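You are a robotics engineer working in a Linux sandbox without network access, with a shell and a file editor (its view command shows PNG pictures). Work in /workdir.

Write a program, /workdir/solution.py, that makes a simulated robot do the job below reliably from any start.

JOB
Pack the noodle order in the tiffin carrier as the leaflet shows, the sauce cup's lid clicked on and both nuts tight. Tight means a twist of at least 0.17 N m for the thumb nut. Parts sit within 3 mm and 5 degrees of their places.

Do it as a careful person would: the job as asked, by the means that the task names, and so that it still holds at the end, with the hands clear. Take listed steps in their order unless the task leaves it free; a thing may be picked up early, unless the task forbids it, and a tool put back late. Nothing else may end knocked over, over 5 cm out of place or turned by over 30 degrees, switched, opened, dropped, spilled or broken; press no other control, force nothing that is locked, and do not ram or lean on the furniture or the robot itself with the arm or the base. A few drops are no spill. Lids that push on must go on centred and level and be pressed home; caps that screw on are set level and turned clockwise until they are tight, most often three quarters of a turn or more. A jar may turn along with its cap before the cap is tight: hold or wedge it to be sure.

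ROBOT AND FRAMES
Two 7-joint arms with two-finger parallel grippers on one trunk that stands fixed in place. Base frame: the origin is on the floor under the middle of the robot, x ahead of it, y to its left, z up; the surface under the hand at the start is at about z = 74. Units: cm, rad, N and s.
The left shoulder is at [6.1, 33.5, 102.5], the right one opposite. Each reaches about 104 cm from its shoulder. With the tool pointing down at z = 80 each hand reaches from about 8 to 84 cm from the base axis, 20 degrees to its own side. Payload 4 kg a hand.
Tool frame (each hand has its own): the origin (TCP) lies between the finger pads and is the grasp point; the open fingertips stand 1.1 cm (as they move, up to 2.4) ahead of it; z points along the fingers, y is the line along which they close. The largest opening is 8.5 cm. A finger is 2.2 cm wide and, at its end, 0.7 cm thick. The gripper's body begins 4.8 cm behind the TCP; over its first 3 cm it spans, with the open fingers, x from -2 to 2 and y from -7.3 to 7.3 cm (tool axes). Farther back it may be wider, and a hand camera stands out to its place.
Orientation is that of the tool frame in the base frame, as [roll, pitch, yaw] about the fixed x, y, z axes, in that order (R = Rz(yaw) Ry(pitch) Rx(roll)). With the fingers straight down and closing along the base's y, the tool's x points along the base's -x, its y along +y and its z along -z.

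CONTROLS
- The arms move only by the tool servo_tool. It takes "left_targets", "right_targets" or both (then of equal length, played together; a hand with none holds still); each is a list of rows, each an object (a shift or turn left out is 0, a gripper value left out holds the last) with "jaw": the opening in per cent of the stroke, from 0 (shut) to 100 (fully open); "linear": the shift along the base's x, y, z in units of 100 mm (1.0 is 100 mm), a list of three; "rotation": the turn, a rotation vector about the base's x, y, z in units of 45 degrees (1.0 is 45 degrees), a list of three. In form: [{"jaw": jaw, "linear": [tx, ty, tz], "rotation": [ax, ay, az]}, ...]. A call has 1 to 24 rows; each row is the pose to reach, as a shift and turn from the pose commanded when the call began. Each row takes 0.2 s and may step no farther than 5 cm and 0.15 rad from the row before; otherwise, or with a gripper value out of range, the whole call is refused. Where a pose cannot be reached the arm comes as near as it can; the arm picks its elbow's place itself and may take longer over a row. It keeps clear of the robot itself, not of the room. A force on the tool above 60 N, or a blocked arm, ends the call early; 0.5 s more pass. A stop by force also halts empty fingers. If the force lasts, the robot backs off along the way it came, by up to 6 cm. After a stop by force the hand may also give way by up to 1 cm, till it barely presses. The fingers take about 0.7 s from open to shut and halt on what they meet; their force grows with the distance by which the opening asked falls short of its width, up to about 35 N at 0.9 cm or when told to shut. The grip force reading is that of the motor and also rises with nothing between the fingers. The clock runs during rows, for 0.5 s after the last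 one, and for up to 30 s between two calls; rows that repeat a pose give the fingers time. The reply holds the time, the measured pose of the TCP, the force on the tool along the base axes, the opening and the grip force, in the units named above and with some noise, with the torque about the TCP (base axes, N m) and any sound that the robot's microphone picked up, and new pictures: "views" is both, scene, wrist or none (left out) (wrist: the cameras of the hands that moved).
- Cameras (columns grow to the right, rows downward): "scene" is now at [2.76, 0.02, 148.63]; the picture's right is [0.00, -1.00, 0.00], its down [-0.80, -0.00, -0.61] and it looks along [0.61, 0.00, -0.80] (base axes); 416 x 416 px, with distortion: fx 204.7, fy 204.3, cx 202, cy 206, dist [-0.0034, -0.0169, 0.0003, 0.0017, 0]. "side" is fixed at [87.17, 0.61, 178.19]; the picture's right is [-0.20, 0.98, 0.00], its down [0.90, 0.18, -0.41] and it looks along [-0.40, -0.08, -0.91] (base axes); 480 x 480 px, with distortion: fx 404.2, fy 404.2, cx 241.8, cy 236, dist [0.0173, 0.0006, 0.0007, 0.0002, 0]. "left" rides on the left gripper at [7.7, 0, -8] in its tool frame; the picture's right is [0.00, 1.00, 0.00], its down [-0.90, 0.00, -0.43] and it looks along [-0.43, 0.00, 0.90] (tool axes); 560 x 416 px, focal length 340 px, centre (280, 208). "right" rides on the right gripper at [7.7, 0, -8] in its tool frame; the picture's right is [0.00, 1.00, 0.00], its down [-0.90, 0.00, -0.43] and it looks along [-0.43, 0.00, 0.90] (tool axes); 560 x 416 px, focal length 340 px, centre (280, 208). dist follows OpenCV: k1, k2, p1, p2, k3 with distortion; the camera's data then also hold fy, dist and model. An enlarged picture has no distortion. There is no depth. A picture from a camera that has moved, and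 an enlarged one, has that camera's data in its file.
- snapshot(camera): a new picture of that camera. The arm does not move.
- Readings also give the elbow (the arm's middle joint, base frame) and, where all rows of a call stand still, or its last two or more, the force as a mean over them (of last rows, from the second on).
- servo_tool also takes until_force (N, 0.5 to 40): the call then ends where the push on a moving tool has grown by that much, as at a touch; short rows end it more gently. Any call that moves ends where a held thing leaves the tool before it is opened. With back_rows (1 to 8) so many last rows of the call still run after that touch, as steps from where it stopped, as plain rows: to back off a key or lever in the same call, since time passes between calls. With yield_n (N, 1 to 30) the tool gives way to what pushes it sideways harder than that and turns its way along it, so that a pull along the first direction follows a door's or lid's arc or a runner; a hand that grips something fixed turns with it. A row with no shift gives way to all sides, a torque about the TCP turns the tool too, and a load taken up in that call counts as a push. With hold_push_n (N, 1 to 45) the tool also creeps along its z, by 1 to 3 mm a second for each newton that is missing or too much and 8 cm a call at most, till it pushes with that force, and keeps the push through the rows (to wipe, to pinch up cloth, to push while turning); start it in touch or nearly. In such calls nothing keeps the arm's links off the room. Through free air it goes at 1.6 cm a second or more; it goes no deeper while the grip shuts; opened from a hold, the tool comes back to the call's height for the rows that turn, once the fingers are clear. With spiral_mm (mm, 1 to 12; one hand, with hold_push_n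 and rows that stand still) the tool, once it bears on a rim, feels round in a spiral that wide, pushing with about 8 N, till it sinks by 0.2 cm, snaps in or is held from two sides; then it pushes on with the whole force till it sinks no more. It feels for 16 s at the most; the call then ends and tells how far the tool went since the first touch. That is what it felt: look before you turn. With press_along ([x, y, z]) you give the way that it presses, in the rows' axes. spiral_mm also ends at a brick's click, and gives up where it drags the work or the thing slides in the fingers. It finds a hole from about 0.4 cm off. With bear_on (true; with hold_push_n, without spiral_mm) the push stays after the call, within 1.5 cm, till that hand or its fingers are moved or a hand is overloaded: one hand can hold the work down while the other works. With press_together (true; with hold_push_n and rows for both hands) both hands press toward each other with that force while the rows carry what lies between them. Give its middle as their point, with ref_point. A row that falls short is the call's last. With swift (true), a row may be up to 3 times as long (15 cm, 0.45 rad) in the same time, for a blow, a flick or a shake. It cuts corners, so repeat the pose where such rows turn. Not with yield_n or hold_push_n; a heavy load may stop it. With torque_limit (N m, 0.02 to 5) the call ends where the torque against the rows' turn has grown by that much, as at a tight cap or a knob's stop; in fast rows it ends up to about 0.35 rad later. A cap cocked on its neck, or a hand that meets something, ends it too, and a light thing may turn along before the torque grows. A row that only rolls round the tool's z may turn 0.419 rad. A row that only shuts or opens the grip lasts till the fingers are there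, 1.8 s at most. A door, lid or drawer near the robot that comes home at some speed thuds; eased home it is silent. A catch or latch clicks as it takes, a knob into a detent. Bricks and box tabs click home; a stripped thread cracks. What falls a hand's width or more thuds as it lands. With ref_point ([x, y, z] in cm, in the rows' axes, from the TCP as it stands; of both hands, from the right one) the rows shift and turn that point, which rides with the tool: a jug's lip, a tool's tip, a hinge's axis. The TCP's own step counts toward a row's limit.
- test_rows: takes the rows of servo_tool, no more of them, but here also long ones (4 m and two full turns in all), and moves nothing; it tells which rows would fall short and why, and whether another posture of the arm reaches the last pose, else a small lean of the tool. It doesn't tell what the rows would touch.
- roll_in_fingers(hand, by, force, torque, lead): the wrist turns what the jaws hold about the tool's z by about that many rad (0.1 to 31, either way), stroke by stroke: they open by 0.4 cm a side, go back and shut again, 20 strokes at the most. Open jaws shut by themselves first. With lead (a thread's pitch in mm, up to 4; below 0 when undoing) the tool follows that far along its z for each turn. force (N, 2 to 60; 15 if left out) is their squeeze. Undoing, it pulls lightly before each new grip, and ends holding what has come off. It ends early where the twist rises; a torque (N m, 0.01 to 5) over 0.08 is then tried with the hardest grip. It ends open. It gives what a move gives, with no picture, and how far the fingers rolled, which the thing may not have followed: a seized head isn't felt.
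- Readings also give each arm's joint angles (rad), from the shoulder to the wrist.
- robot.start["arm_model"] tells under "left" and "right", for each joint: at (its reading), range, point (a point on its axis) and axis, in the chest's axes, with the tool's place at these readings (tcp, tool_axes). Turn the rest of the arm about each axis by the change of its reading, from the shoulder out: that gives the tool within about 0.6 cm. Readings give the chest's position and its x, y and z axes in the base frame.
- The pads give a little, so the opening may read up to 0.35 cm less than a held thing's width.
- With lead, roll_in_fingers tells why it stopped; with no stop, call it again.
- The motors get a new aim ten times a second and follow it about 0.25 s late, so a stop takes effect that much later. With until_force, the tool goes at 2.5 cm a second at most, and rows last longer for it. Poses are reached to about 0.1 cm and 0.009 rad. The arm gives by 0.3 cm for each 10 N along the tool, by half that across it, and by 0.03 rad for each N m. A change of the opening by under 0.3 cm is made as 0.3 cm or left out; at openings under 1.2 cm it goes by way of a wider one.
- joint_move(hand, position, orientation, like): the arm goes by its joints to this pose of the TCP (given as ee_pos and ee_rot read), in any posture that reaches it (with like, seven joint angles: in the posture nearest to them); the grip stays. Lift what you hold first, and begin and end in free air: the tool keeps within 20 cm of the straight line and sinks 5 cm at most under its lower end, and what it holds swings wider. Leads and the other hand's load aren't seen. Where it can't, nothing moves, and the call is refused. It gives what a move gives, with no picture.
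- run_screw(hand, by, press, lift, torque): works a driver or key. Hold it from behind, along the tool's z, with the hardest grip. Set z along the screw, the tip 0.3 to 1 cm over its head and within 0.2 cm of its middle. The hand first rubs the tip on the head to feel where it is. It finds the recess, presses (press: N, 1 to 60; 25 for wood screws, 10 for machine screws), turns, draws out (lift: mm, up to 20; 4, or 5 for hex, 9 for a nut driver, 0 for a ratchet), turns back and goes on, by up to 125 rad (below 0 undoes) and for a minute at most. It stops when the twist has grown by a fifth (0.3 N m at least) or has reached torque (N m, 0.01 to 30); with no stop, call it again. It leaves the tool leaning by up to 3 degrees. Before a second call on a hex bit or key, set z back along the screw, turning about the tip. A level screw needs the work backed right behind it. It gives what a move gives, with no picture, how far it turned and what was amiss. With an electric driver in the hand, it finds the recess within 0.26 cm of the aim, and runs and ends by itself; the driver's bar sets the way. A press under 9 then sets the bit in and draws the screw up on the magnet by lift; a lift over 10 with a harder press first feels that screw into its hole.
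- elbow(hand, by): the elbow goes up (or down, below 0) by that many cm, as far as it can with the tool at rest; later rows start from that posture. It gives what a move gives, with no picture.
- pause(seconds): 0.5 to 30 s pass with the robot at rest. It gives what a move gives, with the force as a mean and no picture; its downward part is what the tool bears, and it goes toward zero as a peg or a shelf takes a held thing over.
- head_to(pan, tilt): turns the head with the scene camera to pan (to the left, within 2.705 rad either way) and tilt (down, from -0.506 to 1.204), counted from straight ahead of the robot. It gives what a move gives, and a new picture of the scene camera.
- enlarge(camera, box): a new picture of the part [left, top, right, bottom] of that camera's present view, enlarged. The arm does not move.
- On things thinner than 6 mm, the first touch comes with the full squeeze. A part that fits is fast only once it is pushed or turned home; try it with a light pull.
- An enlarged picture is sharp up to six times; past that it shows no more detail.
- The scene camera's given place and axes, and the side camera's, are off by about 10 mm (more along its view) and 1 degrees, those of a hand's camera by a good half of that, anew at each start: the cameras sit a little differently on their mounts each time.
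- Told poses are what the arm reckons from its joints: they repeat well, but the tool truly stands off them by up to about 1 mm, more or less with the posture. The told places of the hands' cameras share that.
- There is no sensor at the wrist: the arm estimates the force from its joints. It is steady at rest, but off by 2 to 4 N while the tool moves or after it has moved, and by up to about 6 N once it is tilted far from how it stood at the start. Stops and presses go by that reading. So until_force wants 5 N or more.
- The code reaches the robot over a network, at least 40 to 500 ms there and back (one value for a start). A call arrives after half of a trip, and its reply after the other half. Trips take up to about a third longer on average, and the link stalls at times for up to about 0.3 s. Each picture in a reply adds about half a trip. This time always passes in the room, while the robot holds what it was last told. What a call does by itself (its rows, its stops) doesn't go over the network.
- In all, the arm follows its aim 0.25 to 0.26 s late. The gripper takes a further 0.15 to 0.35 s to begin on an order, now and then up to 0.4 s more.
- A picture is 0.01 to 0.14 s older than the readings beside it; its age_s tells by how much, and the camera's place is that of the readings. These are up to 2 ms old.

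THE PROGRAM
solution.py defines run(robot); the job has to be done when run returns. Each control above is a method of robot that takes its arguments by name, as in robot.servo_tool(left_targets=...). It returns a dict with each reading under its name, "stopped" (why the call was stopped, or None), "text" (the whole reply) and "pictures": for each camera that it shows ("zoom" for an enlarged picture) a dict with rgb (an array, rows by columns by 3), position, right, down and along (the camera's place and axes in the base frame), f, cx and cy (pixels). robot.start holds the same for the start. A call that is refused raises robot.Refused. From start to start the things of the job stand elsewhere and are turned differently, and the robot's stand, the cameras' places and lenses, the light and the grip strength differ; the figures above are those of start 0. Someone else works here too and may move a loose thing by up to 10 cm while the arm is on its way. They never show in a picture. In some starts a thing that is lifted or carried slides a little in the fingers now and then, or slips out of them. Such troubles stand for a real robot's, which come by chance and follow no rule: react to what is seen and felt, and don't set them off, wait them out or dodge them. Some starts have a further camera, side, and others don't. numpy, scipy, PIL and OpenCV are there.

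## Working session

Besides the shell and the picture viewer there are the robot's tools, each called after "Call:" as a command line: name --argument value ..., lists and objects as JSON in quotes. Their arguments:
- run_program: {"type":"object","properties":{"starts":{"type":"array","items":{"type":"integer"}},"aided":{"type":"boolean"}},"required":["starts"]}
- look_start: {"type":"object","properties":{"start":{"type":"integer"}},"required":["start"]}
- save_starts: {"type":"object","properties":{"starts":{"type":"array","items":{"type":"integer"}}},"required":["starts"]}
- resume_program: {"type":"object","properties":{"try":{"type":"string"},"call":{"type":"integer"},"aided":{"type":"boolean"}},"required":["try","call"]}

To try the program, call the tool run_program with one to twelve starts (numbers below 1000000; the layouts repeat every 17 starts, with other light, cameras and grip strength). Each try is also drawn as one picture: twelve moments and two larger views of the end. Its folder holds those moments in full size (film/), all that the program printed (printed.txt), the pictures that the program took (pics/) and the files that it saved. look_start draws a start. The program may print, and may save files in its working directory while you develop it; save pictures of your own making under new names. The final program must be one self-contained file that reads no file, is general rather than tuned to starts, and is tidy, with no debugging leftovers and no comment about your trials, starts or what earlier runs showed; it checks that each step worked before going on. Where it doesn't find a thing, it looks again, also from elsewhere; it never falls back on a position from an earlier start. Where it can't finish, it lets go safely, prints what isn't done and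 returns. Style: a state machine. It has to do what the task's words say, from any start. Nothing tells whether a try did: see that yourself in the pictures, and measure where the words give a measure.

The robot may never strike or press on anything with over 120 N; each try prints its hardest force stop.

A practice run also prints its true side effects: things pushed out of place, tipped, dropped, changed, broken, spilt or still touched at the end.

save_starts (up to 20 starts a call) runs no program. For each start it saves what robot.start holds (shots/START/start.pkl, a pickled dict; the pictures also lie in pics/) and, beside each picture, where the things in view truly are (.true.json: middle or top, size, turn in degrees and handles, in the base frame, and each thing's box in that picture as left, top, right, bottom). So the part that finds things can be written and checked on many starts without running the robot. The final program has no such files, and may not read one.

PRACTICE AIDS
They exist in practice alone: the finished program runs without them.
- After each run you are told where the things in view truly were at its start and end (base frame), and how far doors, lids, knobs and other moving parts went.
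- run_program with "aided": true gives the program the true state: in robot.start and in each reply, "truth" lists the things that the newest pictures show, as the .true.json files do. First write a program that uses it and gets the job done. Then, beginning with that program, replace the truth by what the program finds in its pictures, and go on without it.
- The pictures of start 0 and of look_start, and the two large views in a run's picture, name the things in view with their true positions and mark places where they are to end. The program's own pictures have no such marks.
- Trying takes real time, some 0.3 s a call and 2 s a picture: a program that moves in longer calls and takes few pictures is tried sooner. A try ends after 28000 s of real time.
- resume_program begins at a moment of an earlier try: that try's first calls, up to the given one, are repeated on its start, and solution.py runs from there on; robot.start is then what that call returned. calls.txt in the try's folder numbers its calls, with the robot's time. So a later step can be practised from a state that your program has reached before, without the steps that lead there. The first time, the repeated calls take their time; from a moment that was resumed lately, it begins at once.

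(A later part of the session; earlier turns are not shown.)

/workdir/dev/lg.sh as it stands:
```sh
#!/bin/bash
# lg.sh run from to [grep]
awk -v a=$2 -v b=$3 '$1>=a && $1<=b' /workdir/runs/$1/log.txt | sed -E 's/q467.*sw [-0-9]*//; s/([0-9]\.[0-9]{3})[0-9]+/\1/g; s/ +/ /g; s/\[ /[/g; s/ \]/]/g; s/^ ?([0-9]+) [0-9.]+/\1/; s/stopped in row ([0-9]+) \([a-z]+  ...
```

```bash
cd /workdir; a=$(grep "== TIGHTEN" runs/030_start7/log.txt | head -1 | awk '{print $1}'); L=1 dev/lg.sh 030_start7 $a 2000 | sed -E 's/ lean \[[^]]*\]//' | awk 'NR<200'
```

```text
360 match 0.96 <58.23 -8.43 92.56 yaw 86.5 tilt 0.3> moved [0. 0.02 -0.09] [-0.31 0.04 0.]
360 TRUTH thumb nut [58.2, -8.4, 93.3] -84.0 0 [92.6, 94.0]
360 TRUTH thumb nut [58.8, 5.1, 93.3] 150.0 0 [92.6, 94.0]
360 ERROR second nut <0.02 0.00 -0.09 yaw 0.0 tilt 0.3> base <58.56 -1.66 74.00 yaw -92.9 tilt 0.0>
360 TRUTH tiffin frame [58.5, -1.6, 83.6] 87.0 0 [74.0, 93.3]
360 == TIGHTEN first nut
361 r [39.97 -42.02 105.97] yaw 86.3 F [1. -1.1 0.2] Tz -0.11 op 8.53 0.0 
362 l [49.84 22.81 101.38] yaw 173.6 F [0.1 -0.1 2.1] Tz -0.01 op 8.53 0.1 
363 l [58.86 5.14 97.06] yaw 87.5 F [-2.2 -0.3 1.9] Tz -0.02 op 8.53 0.1 
364 match 0.61 <58.57 -1.62 74.00 yaw -92.5 tilt 0.0> moved [0. 0.04 0.] [0. 0. 0.36]
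364 match 0.62 <58.57 -1.62 74.00 yaw -92.5 tilt 0.0> moved [0. 0.04 0.] [0. -0. 0.35]
364 TRUTH tiffin frame [58.5, -1.6, 83.6] 87.0 0 [74.0, 93.3]
365 match 0.86 <58.81 5.13 92.56 yaw -92.5 tilt 0.0> moved [-0.06 -0.05 0.] [0. -0. -0.]
365 TRUTH thumb nut [58.2, -8.4, 93.3] -84.0 0 [92.6, 94.0]
365 TRUTH thumb nut [58.8, 5.1, 93.3] 150.0 0 [92.6, 94.0]
366 r [58.3 -8.87 98.] yaw 87.7 F [1.2 0.6 -0.5] Tz 0.13 op 3.32 0.0 
367 l [58.83 5.12 96.86] yaw 132.9 F [-0.1 -0.2 2.4] Tz 0.01 op 3.27 0.1 
368 r [58.22 -8.98 95.07] yaw 87.6 F [1.3 -2.1 -1.1] Tz 0.22 op 3.32 0.1 
369 l [58.84 5.14 94.87] yaw 132.8 F [-0.9 -1.1 2.3] Tz 0.06 op 3.27 0.0 
370 l [58.81 5.14 94.86] yaw 132.8 F [-1.38 0.1 2.03] Tz -0.01 op 2.4 27.9 
371 l [58.79 5.15 94.84] yaw 43.4 F [-1.6 -1.4 4.] Tz -0.05 op 2.4 28.1 
372 l [58.82 5.14 94.85] yaw 133.3 F [-0.76 -1.24 1.8] Tz 0.01 op 2.27 30.0 
373 l [58.8 5.13 94.83] yaw 43.8 F [-1.5 -0.2 2.1] Tz -0.02 op 2.27 30.1 
374 l [58.82 5.15 94.83] yaw 132.8 F [-0.73 -0.96 2.24] Tz -0.03 op 2.4 28.0 
375 l [58.78 5.13 94.81] yaw 43.5 F [0. 1.3 3.] Tz 0.08 op 2.4 28.2 
376 l [58.8 5.14 94.89] yaw 133.1 F [-0.22 -1. 1.46] Tz -0.11 op 2.27 30.2 
377 l [58.77 5.15 94.87] yaw 43.5 F [1.1 -0.6 0.7] Tz -0.05 op 2.27 29.9 
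378 l [58.81 5.14 94.85] yaw 133.2 F [0.12 -1.8 2.33] Tz 0.04 op 2.4 29.7 
379 l [58.82 5.14 94.82] yaw 43.8 F [-0.8 -0.7 2.1] Tz 0.02 op 2.4 29.5 
380 l [58.89 5.12 94.9] yaw 132.9 F [-0.1 -0.07 2.96] Tz 0.02 op 2.32 29.8 
381 l [58.9 5.15 94.88] yaw 43.6 F [-1.9 2.6 1.1] Tz 0.05 op 2.27 29.7 
382 l [58.88 5.25 94.84] yaw 132.9 F [0.24 0.31 2.28] Tz -0.03 op 2.4 28.2 
383 l [58.86 5.23 94.83] yaw 43.6 F [-1.8 2.8 2.7] Tz 0.05 op 2.4 28.2 
384 l [58.87 5.13 94.88] yaw 133.2 F [1.25 0.15 1.6] Tz -0.02 op 2.32 29.8 
385 l [58.72 5.12 94.87] yaw 43.4 F [-1.8 3.9 2.4] Tz -0.07 op 2.27 30.2 
386 l [58.87 5.06 94.85] yaw 132.9 F [-0.38 1. 1.34] Tz 0.04 op 2.4 27.7 
387 l [58.78 5.11 94.84] yaw 43.8 F [-3.8 3.5 2.4] Tz -0.06 op 2.4 28.1 
388 l [58.98 5.12 94.86] yaw 133.0 F [0.95 -0.32 1.55] Tz -0.06 op 2.32 30.3 
389 l [58.8 5.12 94.79] yaw 43.3 F [-0.6 2.9 2.5] Tz 0.03 op 2.27 30.3 
390 l [58.95 5.13 94.89] yaw 133.4 F [0.82 0.79 1.75] Tz -0.09 op 2.4 28.0 
391 l [58.82 5.13 94.88] yaw 43.8 F [-0.9 2.6 1.4] Tz 0.00 op 2.4 28.3 
392 l [58.95 5.12 94.84] yaw 133.0 F [1.32 0.2 1.95] Tz 0.09 op 2.32 29.5 
393 l [58.75 5.14 94.84] yaw 43.7 F [-2.3 3.3 3.] Tz 0.06 op 2.32 29.5 
394 l [59. 5.12 94.84] yaw 132.8 F [0.54 0.21 2.04] Tz -0.05 op 2.4 27.5 
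395 l [58.82 5.09 94.83] yaw 43.6 F [-1.5 2.1 3.2] Tz 0.00 op 2.4 27.8 
396 l [59. 5.17 94.85] yaw 133.2 F [1.51 -1.25 2.11] Tz 0.01 op 2.32 29.7 
397 l [58.83 5.19 94.86] yaw 43.3 F [-2. 3.3 2.8] Tz -0.04 op 2.32 29.9 
398 l [59.02 5.19 94.82] yaw 133.3 F [0.71 0.38 1.53] Tz -0.02 op 2.4 29.7 
399 l [58.86 5.19 94.8] yaw 43.9 F [-1.4 2. 1.5] Tz -0.06 op 2.4 29.4 
400 l [58.86 5.19 94.8] yaw 43.8 F [-1.31 -0.04 1.15] Tz -0.06 op 3.89 0.1 
401 r [58.25 -8.99 95.09] yaw 87.6 F [1.31 -0.72 -2.16] Tz 0.19 op 3.92 0.1 
402 l [58.81 4.95 97.36] yaw 43.8 F [1.2 -0.8 1.2] Tz 0.00 op 3.89 0.1 
403 r [58.23 -8.98 97.65] yaw 87.7 F [0.9 -1.7 -1.8] Tz -0.01 op 3.92 0.0 
404 r [40.02 -42.02 106.] yaw 87.5 F [0.5 -0.4 -0.1] Tz 0.11 op 3.92 0.0 
405 l [58.88 5.18 97.03] yaw 87.0 F [1. -1.1 0.3] Tz -0.09 op 8.53 0.0 
406 match 0.44 <58.85 5.13 92.51 yaw -92.5 tilt 0.0> moved [0.04 0.01 0.32] [0. 0. 0.]
406 match 0.78 <58.95 5.13 92.45 yaw -92.5 tilt 0.0> moved [0.14 0.01 0.27] [0. 0. 0.]
406 TRUTH thumb nut [58.1, -8.3, 93.3] -85.0 0 [92.6, 94.0]
406 TRUTH thumb nut [59.0, 5.3, 92.9] -115.0 0 [92.2, 93.6]
406 TRUTH tiffin frame [58.5, -1.5, 83.6] 86.0 0 [74.0, 93.3]
406 == TIGHTEN second nut
407 l [39.97 42.04 106.] yaw 86.9 F [-1.1 1. 1.7] Tz -0.07 op 8.53 0.0 
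408 r [49.51 -24.5 101.32] yaw -178.6 F [2.1 -1.7 1.] Tz 0.06 op 8.53 0.1 
409 r [58.25 -8.42 97.09] yaw -92.5 F [0.9 -1.6 1.2] Tz -0.04 op 8.53 0.1 
410 match 0.73 <58.63 -1.70 74.00 yaw -93.8 tilt 0.0> moved [0.07 -0.09 0.] [0. -0. -1.3]
410 match 0.74 <58.63 -1.70 74.00 yaw -93.8 tilt 0.0> moved [0.07 -0.08 -0.] [-0. -0. -1.29]
410 TRUTH tiffin frame [58.5, -1.5, 83.6] 86.0 0 [74.0, 93.3]
411 match 0.98 <58.17 -8.44 92.56 yaw -93.8 tilt 0.0> moved [-0.01 0.05 0.] [-0. 0. -0.]
411 TRUTH thumb nut [58.1, -8.3, 93.3] -85.0 0 [92.6, 94.0]
411 TRUTH thumb nut [59.0, 5.3, 92.9] -115.0 0 [92.2, 93.6]
412 l [49.97 23.03 101.84] yaw -179.6 F [0.7 1.4 1.3] Tz -0.07 op 3.32 0.0 
413 l [59.1 5.6 98.03] yaw -93.6 F [-0.1 0.2 2.4] Tz -0.16 op 3.32 0.1 
414 r [58.17 -8.51 96.79] yaw -46.8 F [0.3 -1.4 -0.1] Tz -0.01 op 3.32 0.1 
415 l [59.09 5.66 95.05] yaw -93.7 F [0.3 -0.6 0.3] Tz -0.05 op 3.32 0.1 
416 r [58.2 -8.39 94.84] yaw -46.8 F [0.4 -0.6 0.4] Tz -0.05 op 3.32 0.1 
417 r [58.24 -8.47 94.89] yaw -46.9 F [1.89 -0.91 0.92] Tz -0.16 op 2.32 29.7 
418 r [58.12 -8.46 94.9] yaw -135.9 F [-2. -3.4 1.3] Tz 0.09 op 2.27 29.9 
419 r [58.24 -8.41 94.84] yaw -46.7 F [1.67 -1.83 -0.55] Tz 0.02 op 2.4 27.9 
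420 r [58.2 -8.44 94.83] yaw -136.2 F [0.9 -2. -0.6] Tz -0.01 op 2.4 28.2 
421 r [58.22 -8.43 94.87] yaw -46.7 F [0.71 -1.68 0.93] Tz 0.00 op 2.27 29.9 
422 r [58.19 -8.42 94.86] yaw -135.9 F [0.1 -3.1 -0.8] Tz -0.12 op 2.27 29.4 
423 r [58.2 -8.43 94.85] yaw -46.7 F [1.73 -0.9 -0.11] Tz -0.12 op 2.4 27.6 
424 r [58.19 -8.43 94.85] yaw -56.8 F [2.4 -1.2 -1.1] Tz 0.01 op 2.4 28.3 S4 TQ
425 r [58.15 -8.45 94.84] yaw -137.6 F [0.2 -2.1 -0.4] Tz 0.02 op 2.4 27.8 
426 r [58.22 -8.45 94.86] yaw -46.9 F [0.9 -0.86 -0.93] Tz 0.04 op 2.27 29.7 
427 r [58.16 -8.47 94.83] yaw -136.2 F [-0.3 -1.7 -0.1] Tz 0.00 op 2.27 29.9 
428 r [58.21 -8.42 94.94] yaw -46.5 F [0.17 -1.61 0.21] Tz 0.03 op 2.4 29.5 
429 r [58.19 -8.44 94.93] yaw -136.1 F [1. -0.9 2.1] Tz -0.04 op 2.4 29.9 
430 r [58.21 -8.42 94.74] yaw -46.7 F [1.23 -1.76 -0.19] Tz -0.03 op 2.27 29.8 
431 r [58.2 -8.43 94.73] yaw -135.9 F [0.4 -0.9 1.] Tz 0.02 op 2.27 29.8 
432 r [58.18 -8.36 94.9] yaw -46.5 F [0.94 -0.65 0.54] Tz -0.05 op 2.4 27.8 
433 r [58.22 -8.4 94.88] yaw -135.9 F [2.2 -1.4 0.2] Tz -0.10 op 2.4 28.0 
434 r [58.15 -8.4 94.85] yaw -46.7 F [0.8 -1.92 0.25] Tz -0.07 op 2.32 30.3 
435 r [58.16 -8.42 94.83] yaw -136.1 F [1.6 -1.4 -0.3] Tz -0.08 op 2.27 29.8 
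436 r [58.16 -8.44 94.85] yaw -46.8 F [0.9 -2.05 0.92] Tz 0.02 op 2.4 28.0 
437 r [58.13 -8.46 94.84] yaw -136.3 F [0.7 -1.2 0.9] Tz -0.11 op 2.4 27.7 
438 r [58.17 -8.48 94.89] yaw -46.8 F [0.64 -0.75 0.1] Tz 0.07 op 2.27 29.8 
439 r [58.11 -8.5 94.88] yaw -136.1 F [-1.1 -2. -0.1] Tz 0.05 op 2.27 29.2 
440 r [58.2 -8.45 94.82] yaw -46.6 F [-0.29 -1.97 0.86] Tz -0.05 op 2.4 27.7 
441 r [58.2 -8.45 94.8] yaw -136.0 F [0.4 -4.6 0.7] Tz -0.05 op 2.4 28.1 
442 r [58.16 -8.37 94.87] yaw -46.7 F [-0.05 -1.16 0.12] Tz -0.07 op 2.32 29.8 
443 r [58.21 -8.41 94.85] yaw -135.9 F [2.5 -2.2 0.1] Tz -0.01 op 2.27 30.0 
444 r [58.13 -8.42 94.83] yaw -46.7 F [1.11 -1.47 0.54] Tz 0.03 op 2.4 29.8 
445 r [58.2 -8.44 94.82] yaw -136.3 F [1.4 -1.2 0.3] Tz -0.03 op 2.4 29.5 
446 r [58.11 -8.41 94.87] yaw -46.4 F [1.45 -0.36 0.77] Tz -0.09 op 2.32 29.7 
447 r [58.19 -8.45 94.87] yaw -136.1 F [0.4 -2. 0.6] Tz -0.03 op 2.32 29.3 
448 r [58.07 -8.45 94.87] yaw -46.4 F [0.81 -0.89 -1.12] Tz -0.04 op 2.4 27.8 
449 r [58.17 -8.45 94.86] yaw -136.2 F [-0.5 -3.3 0.7] Tz 0.09 op 2.4 28.0 
450 r [58.09 -8.46 94.79] yaw -46.3 F [0.16 -2.2 1.16] Tz 0.01 op 2.32 29.7 
451 r [58.16 -8.45 94.79] yaw -135.7 F [1.9 -3.6 1.] Tz 0.07 op 2.32 29.4 
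452 r [58.07 -8.45 94.87] yaw -46.6 F [-0.11 -1.9 0.68] Tz -0.06 op 2.4 29.7 
453 r [58.15 -8.41 94.87] yaw -136.3 F [0.9 -3.8 -1.1] Tz 0.06 op 2.4 30.1 
454 r [58.11 -8.43 94.87] yaw -46.4 F [0.21 -1.51 0.89] Tz -0.13 op 2.32 29.8 
455 r [58.18 -8.46 94.83] yaw -136.0 F [1.1 -2.8 0.1] Tz -0.08 op 2.32 29.6 
456 r [58.06 -8.44 94.84] yaw -46.9 F [-0.36 -1.99 1.18] Tz 0.00 op 2.4 30.2 
457 r [58.17 -8.43 94.81] yaw -136.0 F [0.6 -1.4 -0.3] Tz -0.03 op 2.4 29.4 
458 r [58.1 -8.42 94.84] yaw -46.5 F [0.79 -1.76 1.27] Tz 0.10 op 2.32 29.5 
459 r [58.16 -8.47 94.85] yaw -136.3 F [1.2 -3.8 -0.3] Tz -0.09 op 2.32 29.8 
460 r [58.11 -8.42 94.85] yaw -46.5 F [-0.16 -3.16 1.43] Tz -0.03 op 2.4 27.9 
461 r [58.19 -8.46 94.82] yaw -135.8 F [0.3 -4.5 1.4] Tz 0.12 op 2.4 28.4 
462 r [58.07 -8.41 94.88] yaw -46.7 F [0.1 -1.52 1.62] Tz 0.04 op 2.32 29.7 
463 r [58.17 -8.42 94.87] yaw -136.3 F [3.3 -2.7 1.5] Tz 0.06 op 2.32 30.5 
464 r [58.09 -8.47 94.86] yaw -46.4 F [-0.36 -1. 1.39] Tz -0.03 op 2.4 29.6 
465 r [58.13 -8.48 94.85] yaw -136.0 F [0.3 -3.8 0.1] Tz 0.00 op 2.4 29.9 
466 r [58.05 -8.38 94.86] yaw -46.6 F [-0.54 -2.35 1.36] Tz -0.08 op 2.32 29.8 
467 r [58.2 -8.44 94.85] yaw -136.0 F [2. -4.7 0.6] Tz -0.11 op 2.32 29.5 
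468 r [58.06 -8.46 94.83] yaw -46.4 F [-0.92 -2.66 1.72] Tz -0.10 op 2.4 30.0 
469 r [58.1 -8.43 94.82] yaw -69.7 F [0.6 -0.7 0.8] Tz -0.13 op 2.4 29.8 S6 TQ
470 r [58.11 -8.42 94.86] yaw -88.2 F [1.1 -0.8 1.3] Tz -0.22 op 2.27 29.9 S6 TQ
471 r [58.11 -8.42 94.87] yaw -88.0 F [1.31 -0.43 0.88] Tz -0.15 op 3.92 0.0 
472 l [59.11 5.66 95.08] yaw -93.7 F [-0.45 0.21 -1.22] Tz -0.10 op 3.92 0.0 
473 r [58.13 -8.42 97.41] yaw -88.0 F [0.9 -1.1 -0.5] Tz -0.08 op 3.92 0.1 
474 l [59.08 5.68 97.62] yaw -93.7 F [-2.1 0.4 -0.1] Tz -0.02 op 3.92 0.1 
475 l [39.97 41.99 105.99] yaw -93.6 F [-1.3 -0.2 -1.1] Tz 0.04 op 3.92 0.0 
476 r [58.17 -8.46 97.07] yaw -92.5 F [0.6 -1.1 1.1] Tz -0.14 op 8.53 0.1 
477 match 0.74 <58.11 -8.45 92.19 yaw -93.8 tilt 0.0> moved [-0.06 -0.01 0.14] [-0. 0. 0.]
477 match 0.76 <58.10 -8.50 92.13 yaw -93.8 tilt 0.0> moved [-0.07 -0.06 0.08] [-0. 0. 0.]
477 TRUTH thumb nut [58.1, -8.5, 92.7] 164.0 0 [91.9, 93.4]
477 TRUTH thumb nut [59.0, 5.1, 92.9] -116.0 0 [92.2, 93.6]
477 TRUTH tiffin frame [58.6, -1.7, 83.6] 86.0 0 [74.0, 93.3]
477 == TIGHTEN first nut
478 r [39.97 -42. 105.95] yaw -92.4 F [1.2 0.6 0.7] Tz 0.01 op 8.53 0.0 
479 l [49.99 22.69 101.28] yaw 172.4 F [-2.2 -1.9 -0.5] Tz 0.09 op 8.48 0.0 
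480 l [59.03 5.13 97.13] yaw 86.2 F [0.2 0.3 0.] Tz 0.05 op 8.48 0.1 
481 match 0.60 <58.60 -1.76 74.00 yaw -93.1 tilt 0.0> moved [-0.03 -0.05 0.] [-0. 0. 0.68]
481 match 0.59 <58.61 -1.76 74.00 yaw -93.1 tilt 0.0> moved [-0.03 -0.05 0.] [0. 0. 0.66]
481 TRUTH tiffin frame [58.6, -1.7, 83.6] 86.0 0 [74.0, 93.3]
482 match 0.64 <59.00 4.88 92.45 yaw -93.1 tilt 0.0> moved [0.03 -0.16 0.] [-0. 0. 0.]
482 match 0.64 <59.00 4.88 92.45 yaw -93.1 tilt 0.0> moved [0.03 -0.16 -0.] [-0. -0. -0.]
482 TRUTH thumb nut [58.1, -8.5, 92.7] 164.0 0 [91.9, 93.4]
482 TRUTH thumb nut [59.0, 5.1, 92.9] -116.0 0 [92.2, 93.6]
483 r [49.5 -24.86 101.87] yaw 173.4 F [0.4 -2.8 0.3] Tz -0.04 op 3.24 0.1 
484 r [58.19 -9.1 98.] yaw 86.9 F [0.1 -1.3 0.] Tz -0.14 op 3.24 0.0 
485 l [59.02 4.92 96.89] yaw 132.2 F [0.8 -0.5 -0.4] Tz -0.06 op 3.27 0.1 
486 r [58.18 -9.12 95.09] yaw 87.0 F [2.1 -1.2 -0.4] Tz 0.31 op 3.24 0.1 
487 l [59.03 4.93 94.77] yaw 132.2 F [-1.3 -1.2 1.5] Tz -0.03 op 3.27 0.1 
488 l [59.14 4.95 94.94] yaw 132.4 F [1.64 0.43 1.18] Tz -0.04 op 2.32 29.7 
489 l [58.91 4.93 94.93] yaw 42.9 F [-2.2 3.4 2.2] Tz 0.07 op 2.32 30.0 
490 l [59.2 4.88 94.83] yaw 131.7 F [0.16 1.35 -0.21] Tz -0.05 op 2.4 29.9 
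491 l [59.06 4.87 94.83] yaw 42.6 F [-1.3 3.1 0.5] Tz 0.02 op 2.4 30.0 
492 l [59.19 4.98 94.86] yaw 131.8 F [1.77 1.77 0.45] Tz 0.00 op 2.32 29.9 
493 l [59.05 4.99 94.82] yaw 42.7 F [1.5 3.4 0.6] Tz 0.09 op 2.32 29.4 
494 l [59.14 4.98 94.87] yaw 131.9 F [2.23 1.88 1.07] Tz 0.02 op 2.4 29.9 
495 l [58.99 4.96 94.84] yaw 42.7 F [-0.4 3.7 -0.2] Tz 0.08 op 2.4 29.7 
496 l [59.2 4.88 94.93] yaw 131.8 F [2.54 2.46 0.93] Tz 0.19 op 2.35 30.1 
497 l [59.02 4.9 94.85] yaw 42.8 F [1.8 4.4 1.] Tz 0.16 op 2.35 29.1 
498 l [59.13 4.92 94.86] yaw 132.0 F [2.43 1.3 0.92] Tz 0.04 op 2.35 30.2 
499 l [58.98 4.82 94.81] yaw 42.5 F [-0.1 3.8 0.3] Tz 0.14 op 2.27 29.3 
500 l [59.09 4.91 94.98] yaw 132.0 F [2.02 2.61 0.66] Tz -0.02 op 2.4 29.8 
501 l [59.07 4.93 94.88] yaw 115.4 F [-0.3 0.6 -0.7] Tz 0.02 op 2.4 29.9 S5 TQ
502 l [59.07 4.95 94.88] yaw 77.8 F [-1.8 0.7 0.] Tz -0.14 op 2.27 29.7 S10 TQ
503 l [59.06 4.96 94.88] yaw 76.6 F [-2.2 -0.7 0.5] Tz -0.15 op 2.27 30.2 S2 TQ
504 l [59.06 4.96 94.88] yaw 77.2 F [-2.2 -1.17 0.44] Tz 0.04 op 3.92 0.1 
505 r [58.18 -9.12 95.12] yaw 87.0 F [1.4 -1.33 0.1] Tz 0.08 op 3.83 0.1 
506 l [59.06 4.89 97.41] yaw 77.2 F [0.1 -0.5 1.2] Tz -0.08 op 3.92 0.0 
507 r [58.13 -9.1 97.62] yaw 87.0 F [1. -1.2 0.6] Tz 0.13 op 3.83 0.0 
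508 r [40. -42.02 106.03] yaw 86.8 F [1.3 -2.1 0.2] Tz -0.09 op 3.83 0.1 
509 l [59.05 4.99 97.07] yaw 86.0 F [-0.8 -1.2 -0.1] Tz 0.04 op 8.53 0.1 
510 match 0.28 <59.03 4.88 92.84 yaw -93.1 tilt 0.0> moved [0.03 0.01 0.56] [-0. -0. 0.]
510 match 0.36 <59.15 4.95 92.70 yaw -93.1 tilt 0.0> moved [0.15 0.07 0.42] [0. -0. 0.]
510 TRUTH thumb nut [58.1, -8.1, 92.7] 164.0 0 [92.0, 93.4]
510 TRUTH thumb nut [59.2, 5.4, 92.8] 41.0 0 [92.1, 93.5]
510 SETBACK the frame is not where it was
510 == RECOVER first nut
511 l pause [59.05 4.99 97.07] yaw 86.0 F [-0.78 -1.18 -0.08] Tz 0.04 op 8.53 0.1 
512 r pause [40.04 -41.97 106.01] yaw 86.9 F [1.19 -2.11 0.31] Tz -0.09 op 3.83 0.1 
513 l [39.95 41.96 105.99] yaw 85.9 F [0.1 -0.5 0.8] Tz 0.02 op 8.53 0.0 
513 == FIND first nut
514 r [58.58 -8.26 105.42] yaw 90.0 F [-0.3 -0.7 1.7] Tz -0.03 op 8.53 0.1 
516 r [56.91 -2.01 105.44] yaw -161.2 F [2.1 -2.7 1.8] Tz 0.05 op 8.53 0.0 
517 r [55.31 3.84 105.43] yaw -60.0 F [1.5 -2.3 0.1] Tz -0.05 op 8.53 0.1 
518 candidate frame <58.78 -1.45 74.00 yaw 85.2 tilt 0.0> 0.50 
518 candidate frame <70.28 -2.65 74.00 yaw 94.8 tilt 0.0> 0.12 
518 candidate frame <70.45 6.78 74.00 yaw 62.3 tilt 0.0> 0.12 
518 candidate frame <49.84 -7.13 74.00 yaw 79.9 tilt 0.0> 0.12 
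518 candidate frame <70.11 11.66 74.00 yaw 144.6 tilt 0.0> 0.09 clash
518 == TIGHTEN first nut
519 r [40.04 -41.98 106.04] yaw -60.1 F [1.8 -2.9 0.6] Tz -0.03 op 8.53 0.0 
520 l [59.35 5.3 97.09] yaw 85.5 F [-1.1 -0.8 -0.4] Tz 0.05 op 8.53 0.0 
```

```bash
cd /workdir; L=1 dev/lg.sh 030_start7 518 2000 | sed -E 's/ lean \[[^]]*\]//' | grep -v candidate; echo; L=1 dev/lg.sh 030_start34 375 500 | sed -E 's/ lean \[[^]]*\]//' | grep -v candidate | awk 'NR<14 || NR>42'
```

```text
518 == TIGHTEN first nut
519 r [40.04 -41.98 106.04] yaw -60.1 F [1.8 -2.9 0.6] Tz -0.03 op 8.53 0.0 
520 l [59.35 5.3 97.09] yaw 85.5 F [-1.1 -0.8 -0.4] Tz 0.05 op 8.53 0.0 
521 match 0.63 <58.73 -1.37 74.00 yaw -93.7 tilt 0.0> moved [-0.05 0.08 -0.] [-0. 0. 1.16]
521 match 0.62 <58.73 -1.37 74.00 yaw -93.7 tilt 0.0> moved [-0.05 0.08 0.] [0. 0. 1.15]
521 TRUTH tiffin frame [58.7, -1.4, 83.6] 85.0 0 [74.0, 93.3]
522 match 0.84 <59.19 5.31 92.27 yaw -93.7 tilt 0.0> moved [0.02 -0.1 -0.] [-0. -0. -0.]
522 TRUTH thumb nut [58.1, -8.1, 92.7] 164.0 0 [92.0, 93.4]
522 TRUTH thumb nut [59.2, 5.4, 92.8] 41.0 0 [92.1, 93.5]
523 r [49.48 -24.77 101.86] yaw -170.6 F [-0.3 -1.4 1.1] Tz -0.05 op 3.24 0.0 
524 r [58.3 -8.69 98.04] yaw 86.4 F [0.5 -3.3 1.5] Tz 0.11 op 3.24 0.1 
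525 l [59.24 5.29 96.84] yaw 131.0 F [-1.1 -1.4 -0.2] Tz 0.00 op 3.24 0.0 
526 r [58.25 -8.71 95.05] yaw 86.4 F [0.9 -1.9 1.] Tz 0.23 op 3.24 0.0 
527 l [59.18 5.35 94.83] yaw 130.9 F [-1.3 0.1 0.6] Tz 0.04 op 3.24 0.0 
528 l [59.23 5.38 94.94] yaw 131.0 F [0.97 1.12 2.16] Tz -0.03 op 2.4 28.2 
529 l [59.22 5.33 94.91] yaw 110.7 F [1.6 -0.1 0.9] Tz -0.06 op 2.27 25.8 S7 TQ
530 l [59.21 5.36 94.91] yaw 109.8 F [0.5 0.3 0.] Tz -0.05 op 2.32 26.0 S2 TQ
531 l [59.21 5.36 94.9] yaw 109.3 F [0.6 -0.4 0.3] Tz -0.08 op 2.32 25.6 S2 TQ
532 l [59.22 5.36 94.91] yaw 109.3 F [0.39 -0.27 0.32] Tz -0.06 op 3.92 0.1 
533 r [58.25 -8.7 95.08] yaw 86.4 F [1.22 -1.85 0.6] Tz 0.21 op 3.97 0.0 
534 l [59.18 5.3 97.42] yaw 109.3 F [-1.6 -0.7 -0.1] Tz -0.15 op 3.92 0.1 
535 r [58.22 -8.73 97.61] yaw 86.5 F [0.9 -1.4 0.2] Tz 0.06 op 3.97 0.0 
536 r [40.01 -41.98 106.01] yaw 86.3 F [2. -0.7 0.] Tz -0.14 op 3.97 0.1 
537 l [59.19 5.34 97.03] yaw 85.3 F [-0.7 0.4 0.9] Tz -0.05 op 8.53 0.0 
538 match 0.78 <59.19 5.31 92.24 yaw -93.7 tilt 0.0> moved [-0. 0. -0.01] [0. 0. -0.]
538 TRUTH thumb nut [58.1, -8.1, 92.7] 164.0 0 [92.0, 93.4]
538 TRUTH thumb nut [59.2, 5.4, 92.8] 40.0 0 [92.1, 93.5]
538 TRUTH tiffin frame [58.7, -1.4, 83.6] 85.0 0 [74.0, 93.3]
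538 == FINISH
539 l [40.04 41.95 106.08] yaw 85.2 F [-0.7 -1.7 -0.5] Tz 0.03 op 8.53 0.0 

375 match 0.30 <56.62 9.98 92.58 yaw -77.5 tilt 0.0> moved [0.05 0.01 0.4] [0. 0. -0.]
375 match 0.76 <56.78 10.11 92.40 yaw -77.5 tilt 0.0> moved [0.21 0.14 0.22] [-0. 0. 0.]
375 TRUTH thumb nut [56.8, 10.3, 92.9] -70.0 0 [92.2, 93.6]
375 TRUTH thumb nut [59.3, -3.1, 93.3] -107.0 0 [92.6, 94.0]
375 TRUTH tiffin frame [58.0, 3.6, 83.6] 101.0 0 [74.0, 93.3]
375 == TIGHTEN second nut
376 l [39.94 41.9 106.02] yaw 101.4 F [-0.7 -0.6 -0.8] Tz -0.02 op 8.52 0.1 
377 r [51.04 -20.26 100.92] yaw -156.4 F [1.8 0.8 -0.3] Tz 0.09 op 8.52 0.0 
378 r [59.49 -3.41 97.12] yaw -77.8 F [2.27 -0.64 -0.63] Tz 0.08 op 8.52 0.1 
379 match 0.65 <58.12 3.47 74.00 yaw -79.6 tilt 0.0> moved [0.02 0.2 -0.] [-0. -0. -2.09]
379 match 0.65 <58.12 3.47 74.00 yaw -79.6 tilt 0.0> moved [0.02 0.2 0.] [0. -0. -2.1]
379 TRUTH tiffin frame [58.0, 3.6, 83.6] 101.0 0 [74.0, 93.3]
380 match 0.98 <59.30 -3.13 92.54 yaw -79.6 tilt 0.0> moved [-0.05 0.09 -0.] [-0. -0. 0.]
408 r [59.3 -3.17 94.77] yaw -121.2 F [1.6 -2.2 1.3] Tz 0.15 op 2.28 43.0 
409 r [59.15 -3.18 94.91] yaw -31.6 F [0.31 -1.72 1.73] Tz 0.06 op 2.4 42.3 
410 r [59.15 -3.2 94.88] yaw -42.2 F [2.3 -2.4 -1.] Tz 0.33 op 2.4 42.9 S4 TQ
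411 r [59.21 -3.29 94.87] yaw -123.4 F [3.6 -2.2 0.1] Tz 0.24 op 2.4 43.0 
412 r [59.25 -3.32 94.93] yaw -31.4 F [-0.49 -2.38 0.51] Tz 0.25 op 2.28 42.9 
413 r [59.37 -3.35 94.86] yaw -121.0 F [3.6 -5.2 -0.4] Tz 0.06 op 2.28 42.7 
414 r [59.2 -3.04 94.87] yaw -31.6 F [-0.65 -2.67 0.61] Tz -0.03 op 2.4 42.6 
415 r [59.24 -3.12 94.8] yaw -45.9 F [2.1 -3.6 0.8] Tz 0.03 op 2.4 43.6 S5 TQ
416 r [59.25 -3.02 94.82] yaw -45.9 F [3.63 -2.37 0.02] Tz 0.14 op 3.88 0.0 
417 l [56.79 10.67 95.03] yaw -79.7 F [-1.23 -0.71 -0.24] Tz 0.19 op 3.93 0.1 
418 r [59.25 -2.96 97.33] yaw -45.9 F [3.1 -0.3 -2.1] Tz 0.11 op 3.88 0.1 
419 l [56.77 10.71 97.57] yaw -79.7 F [0.4 -0.4 -0.8] Tz 0.21 op 3.93 0.0 
420 l [39.96 41.95 105.96] yaw -79.6 F [1.2 0.7 -0.2] Tz 0.04 op 3.93 0.0 
421 r [59.25 -3.16 97.13] yaw -77.6 F [1.3 -0.2 0.5] Tz 0.07 op 8.52 0.0 
422 match 0.38 <59.36 -3.12 92.84 yaw -79.6 tilt 0.0> moved [0.06 0.01 0.65] [0. -0. 0.]
422 match 0.66 <59.48 -3.16 92.70 yaw -79.6 tilt 0.0> moved [0.19 -0.03 0.52] [0. 0. 0.]
422 TRUTH thumb nut [56.9, 9.9, 92.9] -70.0 0 [92.2, 93.6]
422 TRUTH thumb nut [59.6, -3.5, 93.0] 154.0 0 [92.3, 93.7]
422 TRUTH tiffin frame [58.2, 3.2, 83.6] 101.0 0 [74.0, 93.3]
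422 == TIGHTEN second nut
423 r [59.4 -3.26 97.03] yaw -79.4 F [0.9 -0.8 0.4] Tz -0.19 op 8.52 0.0 
424 match 0.42 <58.25 3.33 74.00 yaw -79.6 tilt 0.0> moved [0.13 -0.14 -0.] [-0. -0. 0.01]
424 match 0.59 <58.32 3.05 74.00 yaw -78.7 tilt 0.0> moved [0.2 -0.42 -0.] [0. -0. 0.92]
424 TRUTH tiffin frame [58.2, 3.2, 83.6] 101.0 0 [74.0, 93.3]
425 match 0.70 <59.53 -3.16 92.70 yaw -78.7 tilt 0.0> moved [-0.13 0.45 0.] [0. 0. -0.]
425 match 0.68 <59.53 -3.16 92.70 yaw -78.7 tilt 0.0> moved [-0.13 0.45 -0.] [0. -0. 0.]
425 TRUTH thumb nut [56.9, 9.9, 92.9] -70.0 0 [92.2, 93.6]
425 TRUTH thumb nut [59.6, -3.5, 93.0] 154.0 0 [92.3, 93.7]
426 l [56.98 10.2 98.04] yaw -78.8 F [0.8 0.8 -0.6] Tz -0.05 op 3.32 0.0 
427 r [59.57 -3.12 96.81] yaw -33.9 F [2.3 0.2 -1.4] Tz 0.14 op 3.25 0.0 
428 l [56.86 10.29 95.05] yaw -78.7 F [0.5 0.3 1.1] Tz 0.24 op 3.32 0.1 
429 r [59.45 -3.19 94.83] yaw -34.0 F [1.2 -1.3 -0.4] Tz 0.19 op 3.25 0.0 
430 r [59.5 -3.38 94.89] yaw -33.7 F [0.18 -2.27 -0.44] Tz 0.11 op 2.36 42.9 
431 r [59.7 -3.31 94.9] yaw -122.9 F [3.5 -3.3 2.4] Tz 0.03 op 2.36 42.5 
432 r [59.34 -3.2 94.84] yaw -33.7 F [0.43 -1.82 1.13] Tz 0.15 op 2.36 43.0 
433 r [59.52 -3.06 94.81] yaw -84.5 F [2.9 -2.4 -0.3] Tz 0.28 op 2.36 42.7 S14 TQ
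434 r [59.67 -3.22 94.83] yaw -122.2 F [3.8 -2.6 0.2] Tz 0.17 op 2.36 42.9 
435 r [59.35 -3.26 94.89] yaw -33.5 F [-0.44 -3. 1.08] Tz 0.22 op 2.36 42.7 
436 r [59.46 -3.32 94.77] yaw -123.2 F [3.3 -6.7 0.6] Tz 0.14 op 2.36 42.9 
437 r [59.6 -3.11 95.03] yaw -33.9 F [0.91 -3.49 2.68] Tz -0.01 op 2.31 42.8 
438 r [59.65 -3.05 94.88] yaw -51.9 F [0.7 -0.7 1.7] Tz 0.07 op 2.31 42.9 S6 TQ
439 r [59.75 -3.43 94.91] yaw -116.5 F [2.6 -3. 0.1] Tz 0.15 op 2.31 42.7 S17 TQ
440 r [59.77 -3.34 94.9] yaw -116.5 F [2.51 -1.53 -0.23] Tz 0.31 op 3.88 0.0 
441 l [56.87 10.29 95.07] yaw -78.8 F [0.72 0.19 0.19] Tz 0.14 op 3.93 0.1 
442 r [59.75 -3.37 97.44] yaw -116.5 F [2.3 1.1 1.9] Tz 0.14 op 3.88 0.1 
443 l [56.84 10.29 97.58] yaw -78.8 F [-1.3 0.2 -1.] Tz 0.01 op 3.93 0.1 
444 l [39.99 42.01 105.98] yaw -78.6 F [0.8 0.2 -0.9] Tz 0.09 op 3.93 0.0 
445 r [59.56 -3.15 97.1] yaw -79.6 F [3.9 -2.4 1.3] Tz 0.04 op 8.52 0.1 
446 match 0.04 <59.53 -3.17 92.94 yaw -78.7 tilt 0.0> moved [0. -0.01 0.34] [-0. -0. -0.]
446 match 0.06 <59.54 -3.17 92.85 yaw -78.7 tilt 0.0> moved [0.01 -0.01 0.26] [-0. 0. 0.]
446 TRUTH thumb nut [56.9, 9.0, 92.9] -71.0 0 [92.2, 93.6]
446 TRUTH thumb nut [59.3, -4.4, 92.9] 178.0 0 [92.2, 93.6]
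446 SETBACK the frame is not where it was
446 == RECOVER second nut
447 l pause [39.98 42.02 105.98] yaw -78.6 F [0.83 0.08 -0.86] Tz 0.08 op 3.93 0.1 
448 r pause [59.55 -3.16 97.09] yaw -79.6 F [3.85 -2.39 1.22] Tz 0.04 op 8.52 0.1 
449 r [39.92 -41.98 105.99] yaw -79.4 F [2.1 0.8 1.3] Tz 0.21 op 8.52 0.1 
449 == FIND second nut
450 l [56.66 9.3 105.4] yaw -75.1 F [0.8 0.2 -0.4] Tz 0.04 op 8.52 0.1 
452 l [62.91 7.68 105.51] yaw -134.8 F [0.3 -1.1 -0.7] Tz 0.32 op 8.52 0.2 
453 == TIGHTEN second nut
454 l [39.96 42.01 105.94] yaw -135.1 F [-0.2 -1.8 0.9] Tz 0.01 op 8.52 0.1 
455 r [59.42 -4.38 97.05] yaw -79.4 F [0. -1.4 -2.1] Tz 0.11 op 8.52 0.1 
456 match 0.69 <58.16 2.19 74.00 yaw -79.8 tilt 0.0> moved [0.03 -0.12 0.] [-0. 0. -0.4]
456 match 0.69 <58.16 2.19 74.00 yaw -79.8 tilt 0.0> moved [0.03 -0.12 0.] [0. 0. -0.4]
456 TRUTH tiffin frame [58.1, 2.3, 83.6] 100.0 0 [74.0, 93.3]
457 match 0.62 <59.20 -4.10 92.60 yaw -79.8 tilt 0.0> moved [-0.16 0.4 0.] [-0. -0. 0.]
457 match 0.62 <59.20 -4.10 92.60 yaw -79.8 tilt 0.0> moved [-0.16 0.4 0.] [0. -0. 0.]
457 TRUTH thumb nut [56.9, 9.0, 92.9] -71.0 0 [92.2, 93.6]
457 TRUTH thumb nut [59.3, -4.4, 92.9] 178.0 0 [92.2, 93.6]
458 l [56.92 9.37 98.04] yaw -79.9 F [-0.5 0.5 0.3] Tz 0.23 op 3.28 0.1 
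459 r [59.28 -4.09 96.94] yaw -33.7 F [1.2 -1. -0.2] Tz 0.14 op 3.32 0.1 
460 l [56.88 9.42 95.11] yaw -79.9 F [-0.2 -0.8 -0.6] Tz 0.36 op 3.28 0.0 
461 r [59.17 -4.09 94.8] yaw -33.8 F [2.2 -1.3 -1.7] Tz 0.31 op 3.32 0.0 
462 r [59.14 -4.25 94.82] yaw -33.4 F [1.08 -1.62 -1.32] Tz 0.12 op 2.31 42.6 
463 r [59.35 -4.24 94.8] yaw -123.2 F [5.5 -1.7 -0.5] Tz 0.33 op 2.31 42.7 
464 r [58.98 -4.2 94.86] yaw -33.4 F [-0.92 -1.98 1.94] Tz 0.15 op 2.4 42.3 
465 r [59.09 -4.22 94.84] yaw -122.5 F [2.7 -4.2 -0.3] Tz 0.16 op 2.4 43.1 
466 r [59.37 -4.2 94.85] yaw -33.8 F [0.2 -4.04 1.29] Tz 0.10 op 2.36 43.0 
467 r [59.42 -4.12 94.82] yaw -78.8 F [1.5 -0.9 0.3] Tz 0.21 op 2.36 43.0 S12 TQ
468 r [59.47 -4.33 94.89] yaw -125.4 F [3.2 -6.3 -0.3] Tz 0.05 op 2.36 42.3 
469 r [59.22 -4.11 94.91] yaw -33.8 F [3.67 -3.28 2.81] Tz -0.03 op 1.96 42.2 
470 r [58.97 -3.81 94.81] yaw -47.6 F [0. -1.5 3.3] Tz 0.12 op 1.96 42.8 S5 TQ
471 r [58.92 -3.38 94.8] yaw -65.6 F [2. 0.8 1.5] Tz 0.12 op 0.0 34.3 S5 the held thing left the tool; the commanded pose is now the measured one
471 SETBACK a part slipped out of the right hand
471 == RECOVER second nut
472 l pause [56.89 9.43 95.18] yaw -80.0 F [-0.37 -0.02 -0.29] Tz 0.26 op 3.28 0.1 
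473 r pause [58.92 -3.38 94.8] yaw -65.6 F [2.71 1.21 1.55] Tz 0.12 op 0.0 34.4 
474 l [56.89 9.43 95.18] yaw -80.0 F [-0.38 -0.02 -0.28] Tz 0.28 op 4.2 0.0 
475 r [58.83 -3.41 94.79] yaw -65.5 F [0.6 -0.11 1.92] Tz 0.18 op 0.95 0.1 
476 l [40.03 42.04 106.08] yaw -79.8 F [-0.1 0.4 0.] Tz 0.00 op 4.2 0.2 
477 r [40.08 -42.03 105.99] yaw -65.6 F [2. 0.7 -0.8] Tz 0.16 op 1.0 0.1 
477 == TIGHTEN second nut
478 r [59.39 -4.43 97.13] yaw -79.9 F [4.1 -0.18 -1.42] Tz -0.01 op 8.52 0.1 
479 match 0.64 <58.65 1.22 74.00 yaw -73.9 tilt 0.0> moved [0.49 -0.97 -0.] [0. -0. 5.98]
479 match 0.64 <58.65 1.22 74.00 yaw -73.8 tilt 0.0> moved [0.49 -0.97 -0.] [0. 0. 6.]
479 TRUTH tiffin frame [58.6, 1.3, 83.6] 106.0 0 [74.0, 93.3]
480 match 0.70 <60.37 -4.91 92.52 yaw -73.9 tilt 0.0> moved [-0.18 0.4 -0.] [0. 0. -0.]
480 match 0.68 <60.37 -4.91 92.52 yaw -73.9 tilt 0.0> moved [-0.18 0.4 -0.] [-0. -0. -0.]
480 TRUTH thumb nut [56.7, 7.8, 92.9] -71.0 0 [92.2, 93.6]
480 TRUTH thumb nut [60.4, -5.2, 92.8] -43.0 0 [92.1, 93.5]
481 l [56.59 8.21 97.98] yaw -73.9 F [0.2 0.3 -1.5] Tz 0.18 op 3.28 0.1 
482 r [60.32 -4.93 96.83] yaw -33.9 F [2.4 0.8 -1.5] Tz 0.15 op 3.28 0.1 
483 l [56.63 8.29 95.09] yaw -73.9 F [0.8 -0.4 0.] Tz 0.08 op 3.28 0.1 
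484 r [60.41 -4.91 94.83] yaw -34.0 F [3.9 -0.7 0.2] Tz 0.12 op 3.28 0.1 
485 r [60.36 -5.12 94.91] yaw -34.1 F [1.93 -2.32 0.63] Tz 0.16 op 2.36 43.2 
486 r [60.47 -5.06 94.91] yaw -123.4 F [5.7 -2.9 1.7] Tz 0.16 op 2.36 42.9 
487 r [60.23 -5.01 94.85] yaw -33.9 F [-0.27 -2.35 0.09] Tz 0.12 op 2.36 42.7 
488 r [60.4 -5.05 94.79] yaw -123.5 F [4.7 -3.5 -0.3] Tz 0.22 op 2.36 42.9 
489 r [60.29 -4.96 94.89] yaw -33.7 F [-0.93 -4.66 2.16] Tz 0.09 op 2.28 42.7 
490 r [60.44 -4.96 94.81] yaw -123.2 F [4.7 -3.5 -0.3] Tz 0.09 op 2.28 42.8 
491 r [60.24 -4.86 94.91] yaw -34.1 F [0.54 -4.27 -0.26] Tz 0.20 op 2.31 43.1 
492 r [60.31 -4.99 94.85] yaw -123.3 F [2.7 -7. 1.7] Tz 0.25 op 2.31 43.1 
493 r [60.13 -4.45 94.77] yaw -34.4 F [1.79 0.86 1.17] Tz 0.09 op 0.0 32.4 
493 SETBACK the fingers have missed the nut
493 == RECOVER second nut
494 l pause [56.58 8.31 95.05] yaw -74.0 F [-1.31 0.24 -0.78] Tz 0.13 op 3.32 0.3 
495 r pause [60.17 -4.48 94.8] yaw -34.2 F [-1.27 0.87 -0.64] Tz 0.15 op 0.0 32.9 
496 l [56.58 8.29 95.05] yaw -73.9 F [-1.23 -0.19 -0.65] Tz 0.16 op 4.2 0.0 
497 r [60.35 -4.7 94.92] yaw -34.4 F [-0.6 -2.03 0.2] Tz 0.11 op 0.95 0.2 
498 l [40.03 41.98 106.02] yaw -73.9 F [0.3 0.2 0.7] Tz 0.08 op 4.2 0.0 
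499 r [50.03 -23.18 101.44] yaw -174.4 F [2.6 0.7 -1.9] Tz 0.18 op 1.0 0.1 
500 r [40.02 -42.01 106.01] yaw 44.9 F [3.1 0.9 -1.9] Tz 0.16 op 1.0 0.0 
500 == TIGHTEN second nut
```

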